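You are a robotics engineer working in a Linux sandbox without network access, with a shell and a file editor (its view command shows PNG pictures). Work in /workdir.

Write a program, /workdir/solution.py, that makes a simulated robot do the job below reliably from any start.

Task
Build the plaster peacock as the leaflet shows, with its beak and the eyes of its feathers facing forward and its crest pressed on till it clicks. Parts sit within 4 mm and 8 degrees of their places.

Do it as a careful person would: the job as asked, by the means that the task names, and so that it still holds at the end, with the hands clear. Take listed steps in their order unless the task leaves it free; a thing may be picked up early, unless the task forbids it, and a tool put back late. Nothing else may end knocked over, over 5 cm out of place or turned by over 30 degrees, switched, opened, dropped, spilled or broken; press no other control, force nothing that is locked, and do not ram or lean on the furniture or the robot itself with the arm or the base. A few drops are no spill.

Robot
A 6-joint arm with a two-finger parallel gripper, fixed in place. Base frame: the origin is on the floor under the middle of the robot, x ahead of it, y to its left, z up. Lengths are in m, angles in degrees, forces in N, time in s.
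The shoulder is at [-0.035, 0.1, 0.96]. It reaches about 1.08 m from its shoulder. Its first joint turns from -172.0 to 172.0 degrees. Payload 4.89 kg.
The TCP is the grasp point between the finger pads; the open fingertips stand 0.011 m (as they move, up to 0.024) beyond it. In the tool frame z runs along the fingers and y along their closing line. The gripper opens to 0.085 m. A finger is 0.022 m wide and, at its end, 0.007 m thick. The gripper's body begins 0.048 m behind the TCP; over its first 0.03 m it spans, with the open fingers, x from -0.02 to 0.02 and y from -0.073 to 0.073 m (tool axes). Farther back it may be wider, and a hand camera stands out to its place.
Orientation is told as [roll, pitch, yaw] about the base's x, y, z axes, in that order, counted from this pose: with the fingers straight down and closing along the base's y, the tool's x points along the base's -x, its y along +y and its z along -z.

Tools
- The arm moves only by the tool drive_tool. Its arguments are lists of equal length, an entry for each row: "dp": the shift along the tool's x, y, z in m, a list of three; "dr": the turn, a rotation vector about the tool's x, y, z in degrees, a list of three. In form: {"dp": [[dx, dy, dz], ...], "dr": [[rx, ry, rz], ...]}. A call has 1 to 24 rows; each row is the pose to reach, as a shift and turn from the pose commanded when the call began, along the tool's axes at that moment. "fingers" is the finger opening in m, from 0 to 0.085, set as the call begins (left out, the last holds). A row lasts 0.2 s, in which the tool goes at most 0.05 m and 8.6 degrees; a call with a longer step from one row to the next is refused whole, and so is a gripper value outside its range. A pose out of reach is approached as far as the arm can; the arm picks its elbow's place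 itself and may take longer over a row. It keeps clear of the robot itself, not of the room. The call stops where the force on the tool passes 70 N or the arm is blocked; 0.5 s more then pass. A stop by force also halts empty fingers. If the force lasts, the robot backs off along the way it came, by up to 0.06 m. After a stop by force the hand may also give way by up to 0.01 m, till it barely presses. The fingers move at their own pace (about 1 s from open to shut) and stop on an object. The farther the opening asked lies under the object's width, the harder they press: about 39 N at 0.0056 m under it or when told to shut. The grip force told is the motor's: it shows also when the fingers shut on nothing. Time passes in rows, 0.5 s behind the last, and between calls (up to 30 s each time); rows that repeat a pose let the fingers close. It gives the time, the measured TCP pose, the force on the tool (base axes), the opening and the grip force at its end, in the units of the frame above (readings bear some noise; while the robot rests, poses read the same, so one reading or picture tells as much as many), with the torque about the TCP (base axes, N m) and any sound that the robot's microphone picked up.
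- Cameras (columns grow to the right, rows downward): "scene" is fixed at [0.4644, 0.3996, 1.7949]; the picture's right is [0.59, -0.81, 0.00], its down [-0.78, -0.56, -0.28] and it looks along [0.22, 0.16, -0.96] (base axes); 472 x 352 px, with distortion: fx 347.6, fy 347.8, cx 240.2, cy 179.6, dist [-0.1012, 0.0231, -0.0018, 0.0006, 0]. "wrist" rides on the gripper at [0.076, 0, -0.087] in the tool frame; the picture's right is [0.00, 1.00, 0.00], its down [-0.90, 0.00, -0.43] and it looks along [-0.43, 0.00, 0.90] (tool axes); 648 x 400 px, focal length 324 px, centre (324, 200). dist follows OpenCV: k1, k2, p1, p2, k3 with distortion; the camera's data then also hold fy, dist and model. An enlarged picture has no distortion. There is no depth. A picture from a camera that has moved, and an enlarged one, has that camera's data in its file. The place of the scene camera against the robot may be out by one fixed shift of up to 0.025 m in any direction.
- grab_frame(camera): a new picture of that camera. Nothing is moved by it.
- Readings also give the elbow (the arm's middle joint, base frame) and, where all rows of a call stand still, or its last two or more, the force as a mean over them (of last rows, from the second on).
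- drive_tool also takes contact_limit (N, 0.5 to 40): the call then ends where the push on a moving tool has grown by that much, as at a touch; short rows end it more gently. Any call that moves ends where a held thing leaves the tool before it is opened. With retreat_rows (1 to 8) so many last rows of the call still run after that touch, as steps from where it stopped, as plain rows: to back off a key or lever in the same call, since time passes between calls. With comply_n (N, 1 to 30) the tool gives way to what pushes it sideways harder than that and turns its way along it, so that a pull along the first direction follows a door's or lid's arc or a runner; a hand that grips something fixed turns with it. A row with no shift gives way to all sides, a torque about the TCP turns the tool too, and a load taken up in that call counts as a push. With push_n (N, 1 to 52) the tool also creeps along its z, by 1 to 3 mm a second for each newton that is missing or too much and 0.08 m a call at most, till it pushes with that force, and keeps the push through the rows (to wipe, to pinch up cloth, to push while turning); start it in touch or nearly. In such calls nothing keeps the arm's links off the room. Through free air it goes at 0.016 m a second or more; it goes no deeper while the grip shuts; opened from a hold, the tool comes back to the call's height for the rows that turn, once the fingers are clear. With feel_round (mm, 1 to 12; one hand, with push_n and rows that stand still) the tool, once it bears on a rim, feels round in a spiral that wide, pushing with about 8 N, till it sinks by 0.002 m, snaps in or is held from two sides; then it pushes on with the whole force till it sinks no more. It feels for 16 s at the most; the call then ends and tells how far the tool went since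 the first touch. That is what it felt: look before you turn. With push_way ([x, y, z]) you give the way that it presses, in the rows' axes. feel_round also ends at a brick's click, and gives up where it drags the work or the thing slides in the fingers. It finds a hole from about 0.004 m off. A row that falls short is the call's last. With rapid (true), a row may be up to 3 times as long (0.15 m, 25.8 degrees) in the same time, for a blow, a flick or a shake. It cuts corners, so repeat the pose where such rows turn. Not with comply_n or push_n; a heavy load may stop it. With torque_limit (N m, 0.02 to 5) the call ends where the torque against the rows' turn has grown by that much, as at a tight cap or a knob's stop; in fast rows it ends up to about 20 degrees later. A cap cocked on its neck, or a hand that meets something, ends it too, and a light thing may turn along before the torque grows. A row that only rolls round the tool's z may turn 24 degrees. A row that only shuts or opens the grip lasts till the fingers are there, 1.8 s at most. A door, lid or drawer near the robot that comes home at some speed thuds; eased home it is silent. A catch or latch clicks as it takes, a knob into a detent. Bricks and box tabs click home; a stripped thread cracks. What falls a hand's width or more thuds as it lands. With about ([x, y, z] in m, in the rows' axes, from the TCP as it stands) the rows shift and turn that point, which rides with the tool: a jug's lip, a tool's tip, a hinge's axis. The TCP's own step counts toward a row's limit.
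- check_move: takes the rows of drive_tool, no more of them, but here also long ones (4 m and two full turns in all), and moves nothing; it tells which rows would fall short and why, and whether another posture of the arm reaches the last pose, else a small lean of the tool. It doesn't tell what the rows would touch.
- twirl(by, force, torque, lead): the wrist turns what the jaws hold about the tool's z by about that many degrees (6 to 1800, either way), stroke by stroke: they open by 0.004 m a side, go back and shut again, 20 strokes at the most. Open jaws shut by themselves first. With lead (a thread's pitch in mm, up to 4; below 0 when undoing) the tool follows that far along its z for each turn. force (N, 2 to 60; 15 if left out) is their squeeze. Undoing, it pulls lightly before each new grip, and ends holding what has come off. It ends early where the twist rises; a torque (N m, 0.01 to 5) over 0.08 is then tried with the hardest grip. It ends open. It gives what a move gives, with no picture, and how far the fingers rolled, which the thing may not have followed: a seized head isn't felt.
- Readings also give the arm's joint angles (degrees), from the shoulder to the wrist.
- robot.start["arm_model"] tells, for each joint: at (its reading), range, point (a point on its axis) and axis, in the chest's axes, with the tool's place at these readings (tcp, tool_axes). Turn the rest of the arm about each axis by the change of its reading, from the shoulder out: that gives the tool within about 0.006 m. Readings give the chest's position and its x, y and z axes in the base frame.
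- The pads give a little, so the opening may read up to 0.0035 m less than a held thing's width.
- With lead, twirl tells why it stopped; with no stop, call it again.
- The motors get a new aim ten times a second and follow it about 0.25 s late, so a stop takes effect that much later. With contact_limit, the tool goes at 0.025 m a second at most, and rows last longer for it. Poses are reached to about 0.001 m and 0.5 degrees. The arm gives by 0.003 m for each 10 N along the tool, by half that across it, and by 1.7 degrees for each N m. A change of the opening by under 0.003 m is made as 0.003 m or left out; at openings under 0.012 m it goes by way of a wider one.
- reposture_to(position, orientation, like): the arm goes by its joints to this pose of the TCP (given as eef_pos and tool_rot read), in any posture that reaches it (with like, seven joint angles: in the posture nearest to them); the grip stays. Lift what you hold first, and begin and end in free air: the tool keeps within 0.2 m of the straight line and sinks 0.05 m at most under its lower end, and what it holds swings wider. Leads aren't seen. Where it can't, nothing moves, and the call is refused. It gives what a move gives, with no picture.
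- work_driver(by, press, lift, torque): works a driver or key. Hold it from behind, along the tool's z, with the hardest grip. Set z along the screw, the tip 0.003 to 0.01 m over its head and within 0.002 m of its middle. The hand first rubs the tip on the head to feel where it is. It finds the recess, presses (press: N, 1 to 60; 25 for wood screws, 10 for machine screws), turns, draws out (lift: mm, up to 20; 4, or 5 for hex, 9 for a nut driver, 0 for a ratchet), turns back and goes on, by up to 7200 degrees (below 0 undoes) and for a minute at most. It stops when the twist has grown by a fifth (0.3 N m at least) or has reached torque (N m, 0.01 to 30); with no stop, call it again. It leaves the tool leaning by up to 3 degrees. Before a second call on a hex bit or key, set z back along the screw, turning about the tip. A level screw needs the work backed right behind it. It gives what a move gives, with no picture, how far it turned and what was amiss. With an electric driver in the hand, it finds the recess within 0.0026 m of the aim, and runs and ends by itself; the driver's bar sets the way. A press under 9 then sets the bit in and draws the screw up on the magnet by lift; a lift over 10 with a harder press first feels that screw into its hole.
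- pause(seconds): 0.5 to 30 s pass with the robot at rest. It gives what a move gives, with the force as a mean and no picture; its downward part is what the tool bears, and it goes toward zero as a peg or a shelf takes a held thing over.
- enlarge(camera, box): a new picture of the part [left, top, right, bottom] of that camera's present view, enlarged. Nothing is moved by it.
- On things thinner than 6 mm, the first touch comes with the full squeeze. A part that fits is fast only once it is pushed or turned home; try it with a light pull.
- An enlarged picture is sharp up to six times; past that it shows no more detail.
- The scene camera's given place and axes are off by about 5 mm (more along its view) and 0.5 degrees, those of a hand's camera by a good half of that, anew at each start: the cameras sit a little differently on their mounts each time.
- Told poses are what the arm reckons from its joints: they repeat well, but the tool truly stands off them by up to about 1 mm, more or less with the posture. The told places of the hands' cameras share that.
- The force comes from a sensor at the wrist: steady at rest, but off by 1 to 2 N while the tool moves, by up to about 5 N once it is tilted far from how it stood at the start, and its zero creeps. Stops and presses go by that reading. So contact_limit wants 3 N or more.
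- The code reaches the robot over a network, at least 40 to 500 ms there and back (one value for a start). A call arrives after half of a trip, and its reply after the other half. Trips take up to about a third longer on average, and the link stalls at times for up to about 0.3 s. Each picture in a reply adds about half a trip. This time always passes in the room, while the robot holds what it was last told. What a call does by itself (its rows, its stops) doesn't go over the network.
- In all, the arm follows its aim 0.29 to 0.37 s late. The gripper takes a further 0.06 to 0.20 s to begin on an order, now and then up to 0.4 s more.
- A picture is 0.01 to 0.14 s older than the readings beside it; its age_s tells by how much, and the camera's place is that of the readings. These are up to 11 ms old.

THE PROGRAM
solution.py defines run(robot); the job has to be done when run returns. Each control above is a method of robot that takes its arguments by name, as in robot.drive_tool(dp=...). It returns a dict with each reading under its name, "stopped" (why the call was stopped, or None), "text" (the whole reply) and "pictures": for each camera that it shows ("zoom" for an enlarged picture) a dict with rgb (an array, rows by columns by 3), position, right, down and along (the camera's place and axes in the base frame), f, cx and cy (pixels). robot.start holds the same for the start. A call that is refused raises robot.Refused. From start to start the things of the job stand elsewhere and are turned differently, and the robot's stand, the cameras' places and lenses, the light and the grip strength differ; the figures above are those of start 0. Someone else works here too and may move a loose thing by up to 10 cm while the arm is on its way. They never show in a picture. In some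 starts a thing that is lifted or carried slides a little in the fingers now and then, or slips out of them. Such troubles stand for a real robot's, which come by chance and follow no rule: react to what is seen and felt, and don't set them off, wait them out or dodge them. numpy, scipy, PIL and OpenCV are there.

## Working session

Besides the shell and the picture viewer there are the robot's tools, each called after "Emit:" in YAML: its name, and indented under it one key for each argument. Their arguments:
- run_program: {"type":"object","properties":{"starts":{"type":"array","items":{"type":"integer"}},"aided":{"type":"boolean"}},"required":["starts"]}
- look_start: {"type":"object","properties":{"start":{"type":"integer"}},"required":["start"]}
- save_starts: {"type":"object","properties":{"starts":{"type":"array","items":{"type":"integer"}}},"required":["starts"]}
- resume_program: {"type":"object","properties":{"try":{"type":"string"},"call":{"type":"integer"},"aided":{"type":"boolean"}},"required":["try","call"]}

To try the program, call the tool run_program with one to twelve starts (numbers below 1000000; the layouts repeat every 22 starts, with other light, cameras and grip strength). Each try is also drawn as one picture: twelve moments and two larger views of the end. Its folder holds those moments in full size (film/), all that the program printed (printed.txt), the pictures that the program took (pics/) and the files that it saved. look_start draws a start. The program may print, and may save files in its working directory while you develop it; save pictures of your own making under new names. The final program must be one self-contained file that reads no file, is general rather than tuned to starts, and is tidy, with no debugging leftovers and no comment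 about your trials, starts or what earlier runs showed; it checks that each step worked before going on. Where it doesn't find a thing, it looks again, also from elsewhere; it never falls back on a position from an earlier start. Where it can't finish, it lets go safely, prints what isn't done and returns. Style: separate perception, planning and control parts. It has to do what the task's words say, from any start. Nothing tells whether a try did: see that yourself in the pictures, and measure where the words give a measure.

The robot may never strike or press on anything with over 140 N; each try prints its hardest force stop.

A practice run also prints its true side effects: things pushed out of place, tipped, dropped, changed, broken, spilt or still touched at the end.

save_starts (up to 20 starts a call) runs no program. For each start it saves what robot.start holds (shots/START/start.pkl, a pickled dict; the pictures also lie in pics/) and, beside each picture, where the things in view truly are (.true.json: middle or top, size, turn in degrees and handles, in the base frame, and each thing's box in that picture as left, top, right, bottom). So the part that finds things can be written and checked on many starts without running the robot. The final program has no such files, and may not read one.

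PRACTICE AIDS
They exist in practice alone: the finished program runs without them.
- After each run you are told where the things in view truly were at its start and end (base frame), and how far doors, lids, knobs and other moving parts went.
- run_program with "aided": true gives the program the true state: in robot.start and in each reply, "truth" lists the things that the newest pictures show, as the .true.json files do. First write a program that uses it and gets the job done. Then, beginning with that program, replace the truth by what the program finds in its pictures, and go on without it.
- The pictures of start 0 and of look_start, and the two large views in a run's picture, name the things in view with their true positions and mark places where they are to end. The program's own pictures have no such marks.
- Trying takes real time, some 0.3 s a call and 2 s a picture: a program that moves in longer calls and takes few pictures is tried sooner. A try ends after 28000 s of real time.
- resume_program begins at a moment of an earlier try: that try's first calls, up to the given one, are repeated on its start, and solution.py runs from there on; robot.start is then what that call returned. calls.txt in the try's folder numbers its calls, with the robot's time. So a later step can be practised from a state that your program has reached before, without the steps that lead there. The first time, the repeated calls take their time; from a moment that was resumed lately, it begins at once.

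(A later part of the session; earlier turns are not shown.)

Emit:
run_program:
  starts: [1032,354,316,306,352,332,301,338,1024,1019,1021,1018]
  aided: true

```text
start 1032: the program ran to its end; ended at 2693 s after 1176 calls; force stops 0; side effects: none; picture: runs/052_start1032/film.png
truly, at the start (base frame, m): peacock plinth middle [0.54, 0.655, 0.788], turned 52.0 degrees; peacock body middle [0.507, 0.849, 0.761], turned -171.0 degrees; peacock neck middle [0.505, 0.48, 0.784], turned -160.0 degrees; green tail feather middle [0.346, 0.827, 0.81], turned -26.0 degrees; yellow tail feather middle [0.761, 0.462, 0.81], turned -45.0 degrees; pink tail feather middle [0.238, 0.88, 0.81], turned -26.0 degrees; purple tail feather middle [0.803, 0.42, 0.81], turned -45.0 degrees; pink tail feather middle [0.718, 0.504, 0.81], turned -45.0 degrees; yellow tail feather middle [0.4, 0.801, 0.81], turned -26.0 degrees; green tail feather middle [0.292, 0.853, 0.81], turned -26.0 degrees; peacock crest middle [0.715, 0.37, 0.749], turned 147.0 degrees
truly, at the end (base frame, m): peacock plinth middle [0.465, 0.612, 0.788], turned 101.0 degrees; peacock body middle [0.807, 0.26, 0.762], turned 30.0 degrees; peacock neck middle [0.505, 0.48, 0.784], turned -160.0 degrees; green tail feather middle [0.441, 0.52, 0.821], turned 101.0 degrees; yellow tail feather middle [0.76, 0.461, 0.81], turned -44.0 degrees; pink tail feather middle [0.238, 0.88, 0.81], turned -26.0 degrees; purple tail feather middle [0.803, 0.42, 0.81], turned -44.0 degrees; pink tail feather middle [0.718, 0.503, 0.81], turned 135.0 degrees; yellow tail feather middle [0.4, 0.801, 0.81], turned -26.0 degrees; green tail feather middle [0.661, 0.558, 0.784], turned -44.0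 degrees; peacock crest middle [0.715, 0.37, 0.749], turned 147.0 degrees
Trouble: the green feather is not to be seen in the block.
Not done: green feather, yellow feather, pink feather, purple feather, body, neck, crest.

start 354: the program ran to its end; ended at 953 s after 458 calls; force stops 0; side effects: none; picture: runs/052_start354/film.png
truly, at the start (base frame, m): peacock plinth middle [0.545, 0.68, 0.788], turned -55.0 degrees; peacock body middle [0.291, 0.667, 0.761], turned -163.0 degrees; peacock neck middle [0.629, 0.406, 0.784], turned -179.0 degrees; green tail feather middle [0.361, 0.855, 0.81], turned -66.0 degrees; yellow tail feather middle [0.75, 0.45, 0.81], turned -71.0 degrees; pink tail feather middle [0.312, 0.964, 0.81], turned -66.0 degrees; purple tail feather middle [0.77, 0.393, 0.81], turned -71.0 degrees; pink tail feather middle [0.731, 0.506, 0.81], turned -71.0 degrees; yellow tail feather middle [0.386, 0.8, 0.81], turned -66.0 degrees; green tail feather middle [0.337, 0.909, 0.81], turned -66.0 degrees; peacock crest middle [0.449, 0.543, 0.749], turned -47.0 degrees
truly, at the end (base frame, m): peacock plinth middle [0.546, 0.649, 0.788], turned -37.0 degrees; peacock body middle [0.539, 0.64, 0.784], turned -36.0 degrees; peacock neck middle [0.529, 0.626, 0.832], turned -36.0 degrees; green tail feather middle [0.501, 0.734, 0.821], turned -37.0 degrees; yellow tail feather middle [0.623, 0.644, 0.848], turned -37.0 degrees; pink tail feather middle [0.6, 0.661, 0.866], turned -37.0 degrees; purple tail feather middle [0.571, 0.682, 0.872], turned -37.0 degrees; pink tail feather middle [0.542, 0.704, 0.866], turned -37.0 degrees; yellow tail feather middle [0.519, 0.722, 0.848], turned -37.0 degrees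; green tail feather middle [0.64, 0.631, 0.821], turned -37.0 degrees; peacock crest middle [0.532, 0.63, 0.879], turned 69.0 degrees
The peacock is built.

start 316: the program ran to its end; ended at 850 s after 395 calls; force stops 0; side effects: none; picture: runs/052_start316/film.png
truly, at the start (base frame, m): peacock plinth middle [0.569, 0.575, 0.788], turned -54.0 degrees; peacock body middle [0.467, 0.478, 0.761], turned -139.0 degrees; peacock neck middle [0.801, 0.482, 0.749], turned 149.0 degrees; green tail feather middle [0.39, 0.739, 0.81], turned -50.0 degrees; yellow tail feather middle [0.788, 0.374, 0.81], turned -38.0 degrees; pink tail feather middle [0.312, 0.83, 0.81], turned -50.0 degrees; purple tail feather middle [0.836, 0.337, 0.81], turned -38.0 degrees; pink tail feather middle [0.741, 0.411, 0.81], turned -38.0 degrees; yellow tail feather middle [0.429, 0.693, 0.81], turned -50.0 degrees; green tail feather middle [0.351, 0.784, 0.81], turned -50.0 degrees; peacock crest middle [0.741, 0.266, 0.749], turned -104.0 degrees
truly, at the end (base frame, m): peacock plinth middle [0.57, 0.574, 0.788], turned -54.0 degrees; peacock body middle [0.561, 0.568, 0.784], turned -54.0 degrees; peacock neck middle [0.547, 0.558, 0.832], turned -54.0 degrees; green tail feather middle [0.553, 0.669, 0.821], turned -54.0 degrees; yellow tail feather middle [0.643, 0.547, 0.848], turned -54.0 degrees; pink tail feather middle [0.583, 0.628, 0.866], turned -54.0 degrees; purple tail feather middle [0.605, 0.599, 0.872], turned -53.0 degrees; pink tail feather middle [0.625, 0.57, 0.866], turned -54.0 degrees; yellow tail feather middle [0.566, 0.651, 0.848], turned -54.0 degrees; green tail feather middle [0.655, 0.529, 0.821], turned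 -54.0 degrees; peacock crest middle [0.552, 0.561, 0.879], turned 172.0 degrees
The peacock is built.

start 306: the program ran to its end; ended at 1129 s after 484 calls; force stops 0; side effects: none; picture: runs/052_start306/film.png
truly, at the start (base frame, m): peacock plinth middle [0.54, 0.655, 0.788], turned 52.0 degrees; peacock body middle [0.507, 0.849, 0.761], turned -171.0 degrees; peacock neck middle [0.505, 0.48, 0.784], turned -160.0 degrees; green tail feather middle [0.346, 0.827, 0.81], turned -26.0 degrees; yellow tail feather middle [0.761, 0.462, 0.81], turned -45.0 degrees; pink tail feather middle [0.238, 0.88, 0.81], turned -26.0 degrees; purple tail feather middle [0.803, 0.42, 0.81], turned -45.0 degrees; pink tail feather middle [0.718, 0.504, 0.81], turned -45.0 degrees; yellow tail feather middle [0.4, 0.801, 0.81], turned -26.0 degrees; green tail feather middle [0.292, 0.853, 0.81], turned -26.0 degrees; peacock crest middle [0.715, 0.37, 0.749], turned 147.0 degrees
truly, at the end (base frame, m): peacock plinth middle [0.465, 0.612, 0.788], turned 103.0 degrees; peacock body middle [0.476, 0.614, 0.784], turned 103.0 degrees; peacock neck middle [0.493, 0.618, 0.832], turned 103.0 degrees; green tail feather middle [0.443, 0.518, 0.821], turned 103.0 degrees; yellow tail feather middle [0.439, 0.539, 0.848], turned 103.0 degrees; pink tail feather middle [0.43, 0.567, 0.866], turned 103.0 degrees; purple tail feather middle [0.424, 0.603, 0.872], turned 103.0 degrees; pink tail feather middle [0.416, 0.638, 0.866], turned 103.0 degrees; yellow tail feather middle [0.41, 0.666, 0.848], turned 103.0 degrees; green tail feather middle [0.406, 0.687, 0.821], turned 103.0 degrees; peacock crest middle [0.487, 0.616, 0.879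], turned -109.0 degrees
Trouble: the neck is not where it was.
The peacock is built.

start 352: the program ran to its end; ended at 870 s after 388 calls; force stops 0; side effects: none; picture: runs/052_start352/film.png
truly, at the start (base frame, m): peacock plinth middle [0.581, 0.662, 0.788], turned -147.0 degrees; peacock body middle [0.485, 0.512, 0.761], turned -152.0 degrees; peacock neck middle [0.914, 0.383, 0.784], turned -160.0 degrees; green tail feather middle [0.363, 0.737, 0.81], turned -51.0 degrees; yellow tail feather middle [0.701, 0.405, 0.81], turned -47.0 degrees; pink tail feather middle [0.287, 0.83, 0.81], turned -51.0 degrees; purple tail feather middle [0.742, 0.361, 0.81], turned -47.0 degrees; pink tail feather middle [0.661, 0.449, 0.81], turned -47.0 degrees; yellow tail feather middle [0.401, 0.691, 0.81], turned -51.0 degrees; green tail feather middle [0.325, 0.784, 0.81], turned -51.0 degrees; peacock crest middle [0.749, 0.622, 0.749], turned 162.0 degrees
truly, at the end (base frame, m): peacock plinth middle [0.55, 0.632, 0.788], turned -37.0 degrees; peacock body middle [0.544, 0.623, 0.784], turned -37.0 degrees; peacock neck middle [0.534, 0.609, 0.832], turned -38.0 degrees; green tail feather middle [0.506, 0.718, 0.821], turned -37.0 degrees; yellow tail feather middle [0.627, 0.626, 0.848], turned -37.0 degrees; pink tail feather middle [0.604, 0.644, 0.866], turned -37.0 degrees; purple tail feather middle [0.576, 0.666, 0.872], turned -38.0 degrees; pink tail feather middle [0.547, 0.688, 0.866], turned -37.0 degrees; yellow tail feather middle [0.524, 0.705, 0.848], turned -37.0 degrees; green tail feather middle [0.645, 0.614, 0.821], turned -37.0 degrees; peacock crest middle [0.537, 0.614, 0.879], turned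 -53.0 degrees
The peacock is built.

start 332: the program ran to its end; ended at 946 s after 431 calls; force stops 0; side effects: none; picture: runs/052_start332/film.png
truly, at the start (base frame, m): peacock plinth middle [0.545, 0.68, 0.788], turned -55.0 degrees; peacock body middle [0.291, 0.667, 0.761], turned -163.0 degrees; peacock neck middle [0.629, 0.406, 0.784], turned -179.0 degrees; green tail feather middle [0.361, 0.855, 0.81], turned -66.0 degrees; yellow tail feather middle [0.75, 0.45, 0.81], turned -71.0 degrees; pink tail feather middle [0.311, 0.964, 0.81], turned -66.0 degrees; purple tail feather middle [0.769, 0.393, 0.81], turned -71.0 degrees; pink tail feather middle [0.731, 0.507, 0.81], turned -71.0 degrees; yellow tail feather middle [0.386, 0.8, 0.81], turned -66.0 degrees; green tail feather middle [0.336, 0.909, 0.81], turned -66.0 degrees; peacock crest middle [0.449, 0.543, 0.749], turned -46.0 degrees; drying block middle [0.74, 0.478, 0.755], turned -71.0 degrees
truly, at the end (base frame, m): peacock plinth middle [0.544, 0.651, 0.788], turned -36.0 degrees; peacock body middle [0.537, 0.642, 0.784], turned -37.0 degrees; peacock neck middle [0.527, 0.628, 0.832], turned -36.0 degrees; green tail feather middle [0.498, 0.735, 0.821], turned -36.0 degrees; yellow tail feather middle [0.621, 0.647, 0.848], turned -36.0 degrees; pink tail feather middle [0.598, 0.664, 0.866], turned -36.0 degrees; purple tail feather middle [0.568, 0.685, 0.872], turned -36.0 degrees; pink tail feather middle [0.539, 0.706, 0.866], turned -36.0 degrees; yellow tail feather middle [0.516, 0.723, 0.848], turned -36.0 degrees; green tail feather middle [0.638, 0.634, 0.821], turned -36.0 degrees; peacock crest middle [0.53, 0.633, 0.879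], turned 98.0 degrees
The peacock is built.

start 301: the program ran to its end; ended at 1088 s after 481 calls; force stops 0; side effects: none; picture: runs/052_start301/film.png
truly, at the start (base frame, m): peacock plinth middle [0.519, 0.585, 0.788], turned 70.0 degrees; peacock body middle [0.612, 0.397, 0.761], turned -13.0 degrees; peacock neck middle [0.562, 0.32, 0.784], turned -84.0 degrees; green tail feather middle [0.277, 0.698, 0.81], turned -78.0 degrees; yellow tail feather middle [0.754, 0.416, 0.81], turned -40.0 degrees; pink tail feather middle [0.252, 0.815, 0.81], turned -78.0 degrees; purple tail feather middle [0.8, 0.377, 0.81], turned -40.0 degrees; pink tail feather middle [0.707, 0.454, 0.81], turned -40.0 degrees; yellow tail feather middle [0.29, 0.639, 0.81], turned -78.0 degrees; green tail feather middle [0.264, 0.756, 0.81], turned -78.0 degrees; peacock crest middle [0.632, 0.265, 0.749], turned -85.0 degrees
truly, at the end (base frame, m): peacock plinth middle [0.49, 0.557, 0.788], turned 90.0 degrees; peacock body middle [0.501, 0.558, 0.784], turned 92.0 degrees; peacock neck middle [0.518, 0.559, 0.832], turned 91.0 degrees; green tail feather middle [0.447, 0.644, 0.821], turned 90.0 degrees; yellow tail feather middle [0.447, 0.622, 0.848], turned 90.0 degrees; pink tail feather middle [0.448, 0.521, 0.866], turned 90.0 degrees; purple tail feather middle [0.448, 0.56, 0.872], turned 90.0 degrees; pink tail feather middle [0.448, 0.593, 0.866], turned 90.0 degrees; yellow tail feather middle [0.448, 0.492, 0.848], turned 90.0 degrees; green tail feather middle [0.449, 0.471, 0.821], turned 90.0 degrees; peacock crest middle [0.512, 0.559, 0.879], turned -173.0 degrees
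Trouble: the body does not find its seat.
The peacock is built.

start 338: the program ran to its end; ended at 727 s after 379 calls; force stops 0; side effects: none; picture: runs/052_start338/film.png
truly, at the start (base frame, m): peacock plinth middle [0.569, 0.575, 0.788], turned -54.0 degrees; peacock body middle [0.467, 0.478, 0.761], turned -139.0 degrees; peacock neck middle [0.801, 0.482, 0.749], turned 149.0 degrees; green tail feather middle [0.39, 0.739, 0.81], turned -50.0 degrees; yellow tail feather middle [0.788, 0.374, 0.81], turned -38.0 degrees; pink tail feather middle [0.312, 0.83, 0.81], turned -50.0 degrees; purple tail feather middle [0.836, 0.337, 0.81], turned -38.0 degrees; pink tail feather middle [0.741, 0.411, 0.81], turned -38.0 degrees; yellow tail feather middle [0.429, 0.693, 0.81], turned -50.0 degrees; green tail feather middle [0.351, 0.784, 0.81], turned -50.0 degrees; peacock crest middle [0.741, 0.266, 0.749], turned -104.0 degrees
truly, at the end (base frame, m): peacock plinth middle [0.57, 0.575, 0.788], turned -53.0 degrees; peacock body middle [0.561, 0.568, 0.784], turned -54.0 degrees; peacock neck middle [0.811, 0.281, 0.752], turned 47.0 degrees; green tail feather middle [0.552, 0.669, 0.821], turned -53.0 degrees; yellow tail feather middle [0.565, 0.653, 0.848], turned -53.0 degrees; pink tail feather middle [0.582, 0.629, 0.866], turned -53.0 degrees; purple tail feather middle [0.604, 0.601, 0.872], turned -53.0 degrees; pink tail feather middle [0.625, 0.571, 0.866], turned -53.0 degrees; yellow tail feather middle [0.643, 0.548, 0.848], turned -53.0 degrees; green tail feather middle [0.655, 0.531, 0.821], turned -53.0 degrees; peacock crest middle [0.741, 0.266, 0.749], turned -104.0 degrees
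Trouble: the neck has slipped out of the fingers.
Trouble: there is no way to take the neck.
Trouble: there is no way to take the neck.
Trouble: there is no way to take the neck.
Trouble: there is no way to take the neck.
Not done: neck, crest.

start 1024: the program ran to its end; ended at 798 s after 410 calls; force stops 0; side effects: none; picture: runs/052_start1024/film.png
truly, at the start (base frame, m): peacock plinth middle [0.543, 0.687, 0.788], turned 12.0 degrees; peacock body middle [0.45, 0.893, 0.761], turned 28.0 degrees; peacock neck middle [0.817, 0.494, 0.784], turned -109.0 degrees; green tail feather middle [0.3, 0.828, 0.81], turned -24.0 degrees; yellow tail feather middle [0.742, 0.455, 0.81], turned -46.0 degrees; pink tail feather middle [0.191, 0.878, 0.81], turned -24.0 degrees; purple tail feather middle [0.784, 0.412, 0.81], turned -46.0 degrees; pink tail feather middle [0.7, 0.498, 0.81], turned -46.0 degrees; yellow tail feather middle [0.355, 0.803, 0.81], turned -24.0 degrees; green tail feather middle [0.246, 0.853, 0.81], turned -24.0 degrees; peacock crest middle [0.443, 0.549, 0.749], turned -1.0 degrees; drying block middle [0.721, 0.476, 0.755], turned -46.0 degrees
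truly, at the end (base frame, m): peacock plinth middle [0.516, 0.656, 0.788], turned -29.0 degrees; peacock body middle [0.511, 0.646, 0.784], turned -29.0 degrees; peacock neck middle [0.503, 0.63, 0.832], turned -29.0 degrees; green tail feather middle [0.461, 0.734, 0.821], turned -29.0 degrees; yellow tail feather middle [0.48, 0.724, 0.848], turned -29.0 degrees; pink tail feather middle [0.568, 0.675, 0.866], turned -29.0 degrees; purple tail feather middle [0.538, 0.694, 0.872], turned -29.0 degrees; pink tail feather middle [0.505, 0.71, 0.866], turned -29.0 degrees; yellow tail feather middle [0.594, 0.661, 0.848], turned -29.0 degrees; green tail feather middle [0.612, 0.651, 0.821], turned -29.0 degrees; peacock crest middle [0.506, 0.636, 0.879], turned 31.0 degrees
The peacock is built.

start 1019: the program ran to its end; ended at 1073 s after 453 calls; force stops 0; side effects: none; picture: runs/052_start1019/film.png
truly, at the start (base frame, m): peacock plinth middle [0.635, 0.64, 0.788], turned -45.0 degrees; peacock body middle [0.502, 0.576, 0.761], turned 36.0 degrees; peacock neck middle [0.582, 0.797, 0.784], turned 75.0 degrees; green tail feather middle [0.42, 0.812, 0.81], turned -45.0 degrees; yellow tail feather middle [0.787, 0.405, 0.81], turned -39.0 degrees; pink tail feather middle [0.336, 0.897, 0.81], turned -45.0 degrees; purple tail feather middle [0.834, 0.368, 0.81], turned -39.0 degrees; pink tail feather middle [0.74, 0.443, 0.81], turned -39.0 degrees; yellow tail feather middle [0.462, 0.769, 0.81], turned -45.0 degrees; green tail feather middle [0.378, 0.855, 0.81], turned -45.0 degrees; peacock crest middle [0.6, 0.499, 0.749], turned -144.0 degrees
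truly, at the end (base frame, m): peacock plinth middle [0.515, 0.611, 0.788], turned -24.0 degrees; peacock body middle [0.51, 0.601, 0.784], turned -24.0 degrees; peacock neck middle [0.503, 0.586, 0.832], turned -24.0 degrees; green tail feather middle [0.453, 0.684, 0.821], turned -24.0 degrees; yellow tail feather middle [0.473, 0.676, 0.848], turned -24.0 degrees; pink tail feather middle [0.499, 0.664, 0.866], turned -24.0 degrees; purple tail feather middle [0.532, 0.649, 0.872], turned -24.0 degrees; pink tail feather middle [0.565, 0.635, 0.866], turned -24.0 degrees; yellow tail feather middle [0.592, 0.622, 0.848], turned -24.0 degrees; green tail feather middle [0.611, 0.614, 0.821], turned -24.0 degrees; peacock crest middle [0.506, 0.591, 0.879], turned 148.0 degrees
The peacock is built.

start 1021: the program ran to its end; ended at 825 s after 381 calls; force stops 0; side effects: none; picture: runs/052_start1021/film.png
truly, at the start (base frame, m): peacock plinth middle [0.521, 0.653, 0.788], turned -139.0 degrees; peacock body middle [0.43, 0.895, 0.761], turned -95.0 degrees; peacock neck middle [0.458, 0.488, 0.784], turned -100.0 degrees; green tail feather middle [0.317, 0.742, 0.81], turned -21.0 degrees; yellow tail feather middle [0.774, 0.508, 0.81], turned -17.0 degrees; pink tail feather middle [0.204, 0.784, 0.81], turned -21.0 degrees; purple tail feather middle [0.831, 0.49, 0.81], turned -17.0 degrees; pink tail feather middle [0.717, 0.527, 0.81], turned -17.0 degrees; yellow tail feather middle [0.373, 0.721, 0.81], turned -21.0 degrees; green tail feather middle [0.26, 0.763, 0.81], turned -21.0 degrees; peacock crest middle [0.518, 0.427, 0.749], turned -168.0 degrees
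truly, at the end (base frame, m): peacock plinth middle [0.521, 0.623, 0.788], turned 173.0 degrees; peacock body middle [0.523, 0.635, 0.784], turned 173.0 degrees; peacock neck middle [0.525, 0.652, 0.832], turned 173.0 degrees; green tail feather middle [0.601, 0.571, 0.821], turned 173.0 degrees; yellow tail feather middle [0.58, 0.574, 0.848], turned 173.0 degrees; pink tail feather middle [0.48, 0.587, 0.866], turned 173.0 degrees; purple tail feather middle [0.516, 0.582, 0.872], turned 172.0 degrees; pink tail feather middle [0.551, 0.577, 0.866], turned 173.0 degrees; yellow tail feather middle [0.451, 0.59, 0.848], turned 173.0 degrees; green tail feather middle [0.43, 0.593, 0.821], turned 173.0 degrees; peacock crest middle [0.524, 0.646, 0.879], turned 6.0 degrees
The peacock is built.

start 1018: the program ran to its end; ended at 662 s after 335 calls; force stops 0; side effects: none; picture: runs/052_start1018/film.png
truly, at the start (base frame, m): peacock plinth middle [0.479, 0.537, 0.788], turned -46.0 degrees; peacock body middle [0.247, 0.754, 0.761], turned -62.0 degrees; peacock neck middle [0.617, 0.444, 0.784], turned 26.0 degrees; green tail feather middle [0.532, 0.731, 0.81], turned -46.0 degrees; yellow tail feather middle [0.774, 0.511, 0.81], turned -59.0 degrees; pink tail feather middle [0.448, 0.817, 0.81], turned -46.0 degrees; purple tail feather middle [0.805, 0.46, 0.81], turned -59.0 degrees; pink tail feather middle [0.744, 0.563, 0.81], turned -59.0 degrees; yellow tail feather middle [0.574, 0.688, 0.81], turned -46.0 degrees; green tail feather middle [0.49, 0.774, 0.81], turned -46.0 degrees; peacock crest middle [0.839, 0.307, 0.749], turned 90.0 degrees
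truly, at the end (base frame, m): peacock plinth middle [0.479, 0.537, 0.788], turned -46.0 degrees; peacock body middle [0.471, 0.529, 0.784], turned -45.0 degrees; peacock neck middle [0.459, 0.517, 0.832], turned -45.0 degrees; green tail feather middle [0.45, 0.629, 0.821], turned -46.0 degrees; yellow tail feather middle [0.554, 0.519, 0.848], turned -46.0 degrees; pink tail feather middle [0.484, 0.592, 0.866], turned -46.0 degrees; purple tail feather middle [0.509, 0.567, 0.872], turned -46.0 degrees; pink tail feather middle [0.534, 0.541, 0.866], turned -46.0 degrees; yellow tail feather middle [0.464, 0.613, 0.848], turned -46.0 degrees; green tail feather middle [0.569, 0.504, 0.821], turned -46.0 degrees; peacock crest middle [0.463, 0.521, 0.879], turned 136.0 degrees
The peacock is built.
```

```bash
cd /workdir; grep -v "nose\|fit_seated\|on_table block\|SHORT" runs/052_start1032/debug.txt | cut -c1-170 | sed -n 1,95p; echo ...; grep "TAKE\|TROUBLE\|SLIDE" runs/052_start1032/debug.txt | cut -c1-70 | tail -12; echo; tail -28 runs/052_start338/debug.txt | cut -c1-170
```

```text
   0 c0 STOCK
  12 c6   #0 recognise plinth 0.77 at [544.8 653.4 787.3] yaw 52 up 1.00
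  14 c6     #[0, 1, 2] on_table leaflet 0.61/389 [ 2.6 -0.3  0.4 -0.1  0.1  2.4] 
  96 c35   missing [] blocks 2 corr [ 0.2  0.1 -4.6 -0.   0.3 -0.2]
 130 c35 SLIDE [539.8 654.9 740.7   0.    0.   52.1] [464.8 609.9 740.7   0.    0.  102.1]
 146 c39     #[22] on_table plinth 0.97/207 [-0.3 -0.1  0.2 -0.1 -0.1 -0. ]  TRUE [ 0.6 -0.  -0.9] tilt 0/0.1
 154 c43   close_on plinth cost 0.00 tool [   0.    41.8   80.    -0.     0.  -180. ] w 21.9/22.4 sq 20
 178 c51     #[23, 24] on_table plinth 0.97/420 [ 1.5  0.1 -0.2 -0.1  0.  -0.1]  TRUE [ 0.3  0.4 -0.6] tilt 0/0.1
 182 c51 TAKE body 0 [502.5 847.8 762.2]
 198 c56     #[26] on_table body 0.96/107 [-4.2  1.5  1.4 -0.3  0.2 -0.2]  TRUE [-0.4 -2.  -2.6] tilt 0/0.3
 202 c58     #[28] on_table body 0.95/108 [ 0.  -0.   1.4 -0.3  0.1 -0. ]  TRUE [-0.4 -2.  -2.6] tilt 0/0.4
 210 c62   close_on body cost 0.12 tool [  0.    3.4  31.4 -15.7  15.7  89. ] w 49.7/50.7 sq 19
 216 c64     #[29] fit_held body 0.93/113 [ 0.   0.4 -0.4  0.9  0.1  0.2]  TRUE [ 0.2 -2.6 -2.4] tilt 0/0.4
 216 c64 PUT body 0
 251 c70     #[31] fit_held body 0.73/111 [ 0.2  1.3 -1.3  1.  -0.3 -0.6]  TRUE [-0.5 -1.4 -1.4] tilt 2/1.3
 267 c74 TAKE green feather 2 [345.9 827.7 810.3]
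 287 c81     #[33] in_block green feather 1.00/47 [ 0.  -0.1  0.  -0.  -0.   0.1]  TRUE [ 0.7 -0.2 -0.7] tilt 0/0.0
 296 c85   close_on green feather cost 0.12 tool [ 0.  -0.3 94.  -0.  20.   0. ] w 8.1/8.7 sq 19
 304 c87     #[34] fit_held green feather 0.92/93 [ 0.  -0.3 -0.   0.1 -0.   0.2]  TRUE [1.4 0.5 0.2] tilt 0/0.2
 304 c87 PUT green feather 2
 338 c94     #[36] fit_held green feather 0.96/100 [ 0.7 -0.1 -0.1 -0.1 -0.4  0.1]  TRUE [0.9 0.3 0.4] tilt 60/60.3
 338 c94     #[35] on_table plinth 0.98/179 [ 0.5  0.2  0.  -0.1  0.   0.1]  TRUE [-0.3  0.2 -0.8] tilt 0/0.1
 345 c96     #[37] fit_held green feather 0.93/100 [ 0.2 -0.  -0.   0.  -0.1 -0. ]  TRUE [-0.1  0.7  0.1] tilt 60/60.4
 345 c96     #[37] on_table plinth 0.98/106 [-0.1 -0.2  0.   0.1  0.1 -0.3]  TRUE [-0.3  0.5 -0.8] tilt 0/0.1
 400 c109     #[38, 39] on_table plinth 0.96/293 [ 0.6  0.4 -0.  -0.1 -0.1 -0.2]  TRUE [-0.8 -0.  -0.7] tilt 0/0.1
 401 c109 TAKE green feather 1 [291.4 853.5 810.7]
 417 c114     #[41] in_block green feather 1.00/46 [-0.  -0.  -0.  -0.1  0.  -0.1]  TRUE [ 0.5 -0.3 -0.8] tilt 0/0.1
 426 c118   close_on green feather cost 0.03 tool [  0.   -0.3  94.   15.7  -0.  179.3] w 8.1/8.7 sq 19
 437 c120     #[42] fit_held green feather 0.77/30 [ 30.   -2.2 -13.7  -1.  -17.1  -0.4]  TRUE [-17.1   0.9  10.3] tilt 23/17.2
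 437 c120 PUT green feather 1
 462 c125     #[44] fit_held green feather 0.81/32 [10.1 -1.9  0.2 -0.9 -5.2 -0.5]  TRUE [-20.6   0.7  12.8] tilt 40/5.3
 474 c128     #[46] fit_held green feather 0.80/20 [-0.1 -0.1 -0.  -0.1  0.   0.1]  TRUE [-20.1   0.9  12.5] tilt 46/0.4
 483 c130     #[47] fit_held green feather 0.77/26 [-0.  0. -0.  0.  0.  0.]  TRUE [-20.9   1.4  13.1] tilt 46/0.4
 540 c144   #48 recognise green feather 0.58 at [671.8 594.4 756. ] yaw 143 up 0.17
 553 c148   #50 recognise green feather 0.61 at [671.4 577.2 756.1] yaw -45 up 0.18
 558 c150   #51 recognise green feather 0.72 at [655.7 585.4 755.8] yaw -43 up 0.18
 565 c152   #52 recognise green feather 0.65 at [676.7 562.6 755.7] yaw -44 up 0.18
 594 c160   #55 recognise green feather 0.71 at [652.9 558.4 755.5] yaw -44 up 0.18
 594 c160 TROUBLE the green feather is not to be seen in the block
 594 c160 STOCK
 611 c165     #[56, 57] on_table plinth 0.98/399 [-0.  -0.2 -0.3 -0.2  0.  -0.1]  TRUE [-0.9  0.1 -0.4] tilt 0/0.2
 629 c170     #[58, 59] on_table plinth 0.97/296 [ 0.3  0.1  0.2 -0.  -0.1  0.1]  TRUE [-1.   0.1 -0.9] tilt 0/0.1
 654 c178   #65 recognise green feather 0.60 at [700.4 568.2 755.7] yaw -42 up 0.18
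 674 c184   #70 recognise green feather 0.63 at [686.2 572.1 755.7] yaw -42 up 0.18
 690 c189   #74 recognise green feather 0.73 at [676.  584.6 755.7] yaw -41 up 0.18
 718 c196   #[75, 76, 77] FALLEN green feather 0.88 from [679.  563.6 775.8] at [661.8 559.7 784. ] yaw -46 up [-1.  -0.   0.2]  TRUE [ 0.   0.3 -0.1] tilt 77/76.9
 718 c196   missing [] blocks 2 corr [ 0.2  0.1 -4.6 -0.   0.3 -0.2]
 721 c196 TAKE pink feather 0 [719.7 503.6 810.9]
 738 c200     #[79] in_block pink feather 0.94/51 [ 0.  -0.7  0.  -0.1 -0.   0.2]  TRUE [ 0.4  0.2 -0.6] tilt 0/0.1
 748 c204   close_on pink feather cost 0.00 tool [   0.    -0.3   94.    -0.     0.  -180. ] w 8.1/8.7 sq 19
 755 c206     #[80] fit_held pink feather 0.86/81 [ 0.4 -0.4  0.  -0.1 -0.2  0. ]  TRUE [ 0.4 -0.2  0.1] tilt 1/0.4
 755 c206 PUT pink feather 0
 760 c208     #[82] fit_held pink feather 0.88/81 [ 0.  0.  0.  0. -0.  0.]  TRUE [ 0.4 -0.2  0.1] tilt 0/0.4
 767 c210     #[83] fit_held pink feather 0.84/81 [ 0.  0.  0.  0. -0. -0.]  TRUE [ 0.2  0.  -0.2] tilt 1/0.1
 800 c218   review pink feather [-0.1 -0.1  0.3 -0.1  0.   0.8]  TRUE [-0.   0.9 -1. ] tilt 0/0.1
 803 c218 TAKE pink feather 0 [717.4 504.3 811. ]
 816 c222     #[86] in_block pink feather 0.92/52 [ 0.   0.3 -0.  -0.  -0.  -1.2]  TRUE [ 0.3  0.7 -1.1] tilt 0/0.1
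 825 c226   close_on pink feather cost 0.00 tool [   0.    -0.3   94.    -0.     0.  -180. ] w 8.1/8.7 sq 19
 834 c228     #[87] fit_held pink feather 0.88/81 [-0.3 -0.3 -0.   0.   0.2  0.1]  TRUE [-0.7  0.2 -0.9] tilt 0/0.4
 834 c228 PUT pink feather 0
 853 c232     #[89] fit_held pink feather 0.89/81 [-0.3 -0.1 -0.  -0.   0.2 -0. ]  TRUE [-0.7  0.8 -1. ] tilt 0/0.5
 859 c234     #[90] fit_held pink feather 0.84/81 [-0.3 -0.  -0.  -0.   0.2  0. ]  TRUE [-0.2  0.2 -0.8] tilt 1/0.3
 893 c242   review pink feather [ 0.3 -0.2  0.2  0.2  0.   0.1]  TRUE [ 0.6  0.5 -0.9] tilt 0/0.2
 895 c242 TAKE pink feather 0 [718.8 504.9 810.9]
 909 c246     #[93] in_block pink feather 1.00/50 [ 0.  -0.1  0.  -0.2  0.   0.1]  TRUE [ 0.5  0.3 -1. ] tilt 0/0.1
 919 c250   close_on pink feather cost 0.00 tool [   0.    -0.3   94.    -0.     0.  -180. ] w 8.1/8.7 sq 19
 927 c252     #[94] fit_held pink feather 0.83/81 [ 0.9 -0.2  0.   0.1 -0.5  0.1]  TRUE [-0.1  0.1 -0.6] tilt 0/0.5
 927 c252 PUT pink feather 0
 934 c255     #[96] fit_held pink feather 0.86/81 [ 0.1 -0.1  0.  -0.1 -0.1 -0. ]  TRUE [-0.1  0.3 -0.5] tilt 1/0.2
 941 c257     #[97] fit_held pink feather 0.89/81 [-0.5  0.  -0.  -0.   0.3  0. ]  TRUE [ 0.2  0.2 -0.2] tilt 0/0.2
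 974 c266   review pink feather [ 0.6  1.8 -0.1 -0.6 -0.6 -0.4]  TRUE [-0.5  0.1 -0.6] tilt 2/0.8
 976 c266 TAKE pink feather 0 [716.7 502.4 810.6]
 990 c270     #[100] in_block pink feather 0.98/55 [ 0.  -1.9  0.  -1.7  0.   0.4]  TRUE [-0.6  0.4 -0.6] tilt 2/2.3
 998 c274   close_on pink feather cost 0.00 tool [   0.    -0.3   94.    -0.     0.  -180. ] w 8.1/8.7 sq 19
1006 c276     #[101] fit_held pink feather 0.89/81 [-2.  -0.3 -0.   0.   1.   0.1]  TRUE [ 0.7  0.3 -0.3] tilt 2/2.2
1006 c276 PUT pink feather 0
1025 c280     #[103] fit_held pink feather 0.91/81 [ 0.8 -0.1  0.  -0.1 -0.4  0. ]  TRUE [0.4 0.2 0.2] tilt 0/0.2
1031 c282     #[104] fit_held pink feather 0.94/81 [-0.1 -0.  -0.  -0.   0.  -0.1]  TRUE [ 0.2  0.5 -0.4] tilt 0/0.1
1067 c291   review pink feather [ 0.2 -0.8  0.3 -4.1 -0.1  0.3]  TRUE [ 0.   0.3 -0.9] tilt 4/4.1
1070 c291 TAKE pink feather 0 [719.8 506.9 810.9]
1084 c296     #[107] in_block pink feather 0.94/51 [-0.  -0.6 -0.   0.2 -0.  -0.5]  TRUE [-0.2  0.9 -1. ] tilt 4/3.9
1093 c300   close_on pink feather cost 0.00 tool [   0.    -0.3   94.    -0.     0.  -180. ] w 8.1/8.7 sq 19
1099 c302     #[108] fit_held pink feather 0.90/82 [-0.2 -0.2 -0.   0.   0.1  0. ]  TRUE [ 0.4 -0.3 -0.8] tilt 4/3.8
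1099 c302 PUT pink feather 0
1120 c306     #[110] fit_held pink feather 0.84/82 [ 0.1 -0.1  0.  -0.1 -0.   0. ]  TRUE [-0.4  0.5 -0.2] tilt 0/0.3
1126 c308     #[111] fit_held pink feather 0.93/82 [-0.2  0.1 -0.   0.   0.1 -0. ]  TRUE [-0.1  0.9 -0.9] tilt 1/0.4
1155 c316   review pink feather [ 1.1  2.8 -0.1 -0.8 -0.6  0.5]  TRUE [-0.1 -0.3 -0.6] tilt 3/1.0
1159 c316 TAKE pink feather 0 [715.7 501.8 810.6]
1171 c320     #[114] in_block pink feather 0.98/52 [-0.  -2.8  0.  -2.  -0.  -0.4]  TRUE [-0.1  0.3 -0.6] tilt 3/2.9
1179 c324   close_on pink feather cost 0.00 tool [   0.    -0.3   94.    -0.     0.  -180. ] w 8.1/8.7 sq 20
1185 c326     #[115] fit_held pink feather 0.86/81 [-1.2 -0.2 -0.   0.   0.7  0.1]  TRUE [ 0.2  0.2 -0.1] tilt 3/2.9
1185 c326 PUT pink feather 0
1193 c329     #[117] fit_held pink feather 0.86/81 [-0.1 -0.1 -0.  -0.   0.1 -0.1]  TRUE [-0.7  0.5  0.3] tilt 0/0.2
1198 c331     #[118] fit_held pink feather 0.81/81 [-0.2 -0.  -0.  -0.   0.1 -0. ]  TRUE [ 0.6  0.3 -0. ] tilt 0/0.4
1226 c339   review pink feather [-0.4  0.   0.  -2.9 -0.2 -0.2]  TRUE [ 0.3  1.  -0.6] tilt 4/2.9
...
2998 c890 TAKE pink feather 0 [717.5 504.7 811. ]
3069 c915 TAKE pink feather 0 [717.3 502.7 811. ]
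3129 c938 TAKE pink feather 0 [715.2 502.5 811. ]
3196 c962 TAKE pink feather 0 [716.4 504.4 811.1]
3261 c985 TAKE pink feather 0 [717.  504.2 811. ]
3338 c1009 TAKE pink feather 0 [717.8 504.9 810.9]
3413 c1033 TAKE pink feather 0 [714.3 506.9 810.7]
3479 c1057 TAKE pink feather 0 [714.3 501.9 810.8]
3540 c1081 TAKE pink feather 0 [717.9 500.5 810.9]
3600 c1104 TAKE pink feather 0 [715.9 503.1 811. ]
3659 c1128 TAKE pink feather 0 [720.2 506.6 810.6]
3715 c1151 TAKE pink feather 0 [714.  501.2 810.5]

1127 c353     #[123, 124] fit_seated green feather 0.98/359 [ 0.2 -0.6  0.9  0.2 -3.   1.4]  TRUE [ 0.9  0.2 -0.5] tilt 63/63.1
1127 c353     #[123, 124] fit_seated green feather 0.97/359 [-0.4 -0.3  0.7  0.2  3.  -0.7]  TRUE [-0.5  0.3 -0.5] tilt 63/62.9
1127 c353     #[123, 124] fit_seated body 0.97/183 [ 0.7  1.1 -1.1  1.1 -0.6 -0.1]  TRUE [-0.3 -0.5  0.8] tilt 0/1.1
1128 c353     #[123, 124] fit_seated purple feather 0.98/401 [-0.4 -0.   0.5 -0.1  0.   1.2]  TRUE [-0.2  0.3 -0.2] tilt 0/0.3
1141 c359   #128 recognise neck 0.76 at [812.3 282.2 748.5] yaw -121 up -0.03
1147 c362     #[125, 127, 130] on_table block 0.96/340 [ 0.2 -0.2 -0.1  0.   0.  -0.1] 
1147 c362     #[125, 127, 130] on_table block 0.99/351 [ 0.3  0.   0.1  0.  -0.1 -0.1] 
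1148 c362   missing [] blocks 2 corr [ 2.  -1.4 -4.2  0.3  0.2 -0.2]
1148 c362 TAKE neck 0 [812.3 282.2 748.5]
1148 c362 TROUBLE there is no way to take the neck
1148 c362 STOCK
1158 c366     #[131, 132] on_table plinth 0.87/305 [ 0.3  0.1  0.4 -0.   0.   0.3]  TRUE [-0.4 -0.3 -0.1] tilt 0/0.0
1166 c370     #[133, 134] on_table plinth 0.93/319 [-0.1 -0.2  0.1 -0.2  0.  -0. ]  TRUE [-0.4 -0.3  0.2] tilt 0/0.2
1167 c370     #[133, 134] fit_seated pink feather 0.97/402 [-0.   0.1  0.7  0.  -2.8  1.1]  TRUE [ 0.4 -0.3  0.6] tilt 23/22.8
1167 c370     #[133, 134] fit_seated pink feather 0.96/402 [-0.8 -0.8  0.9  0.1  2.8 -0.2]  TRUE [-0.   0.2  0.2] tilt 23/22.8
1167 c370     #[133, 134] fit_seated yellow feather 0.98/386 [ 0.3 -0.1  0.7 -0.3 -3.2  1.9]  TRUE [0.5 0.4 0.6] tilt 43/43.2
1167 c370     #[133, 134] fit_seated yellow feather 0.94/387 [-0.7 -1.1  0.8 -0.5  2.8 -1.2]  TRUE [-0.2  0.6  0. ] tilt 43/42.8
1167 c370     #[133, 134] fit_seated green feather 0.99/358 [ 0.1 -0.4  0.9 -0.  -3.2  1.1]  TRUE [ 1.1  0.3 -0.4] tilt 63/63.2
1167 c370     #[133, 134] fit_seated green feather 0.97/360 [-0.7 -0.8  0.8  0.4  2.8 -0.9]  TRUE [-0.3  0.7 -0.7] tilt 63/62.8
1168 c370     #[133, 134] fit_seated body 0.96/183 [ 0.4  1.  -1.2  1.1 -0.6 -0.2]  TRUE [-0.3 -0.3  0.8] tilt 0/1.1
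1168 c370     #[133, 134] fit_seated purple feather 0.98/401 [-0.3  0.1  0.6  0.  -0.1  0.8]  TRUE [-0.3  0.4 -0.2] tilt 0/0.2
1181 c376   #138 recognise neck 0.74 at [812.  282.2 748.5] yaw -121 up -0.02
1187 c379     #[135, 137, 140] on_table block 0.97/343 [-0.1  0.2  0.1  0.   0.  -0. ] 
1187 c379     #[135, 137, 140] on_table block 0.98/350 [-0.1 -0.1  0.2  0.   0.   0. ] 
1187 c379   missing [] blocks 2 corr [ 2.  -1.4 -4.2  0.3  0.2 -0.2]
1188 c379 TAKE neck 0 [812.  282.2 748.5]
1188 c379 TROUBLE there is no way to take the neck
1188 c379 END
```

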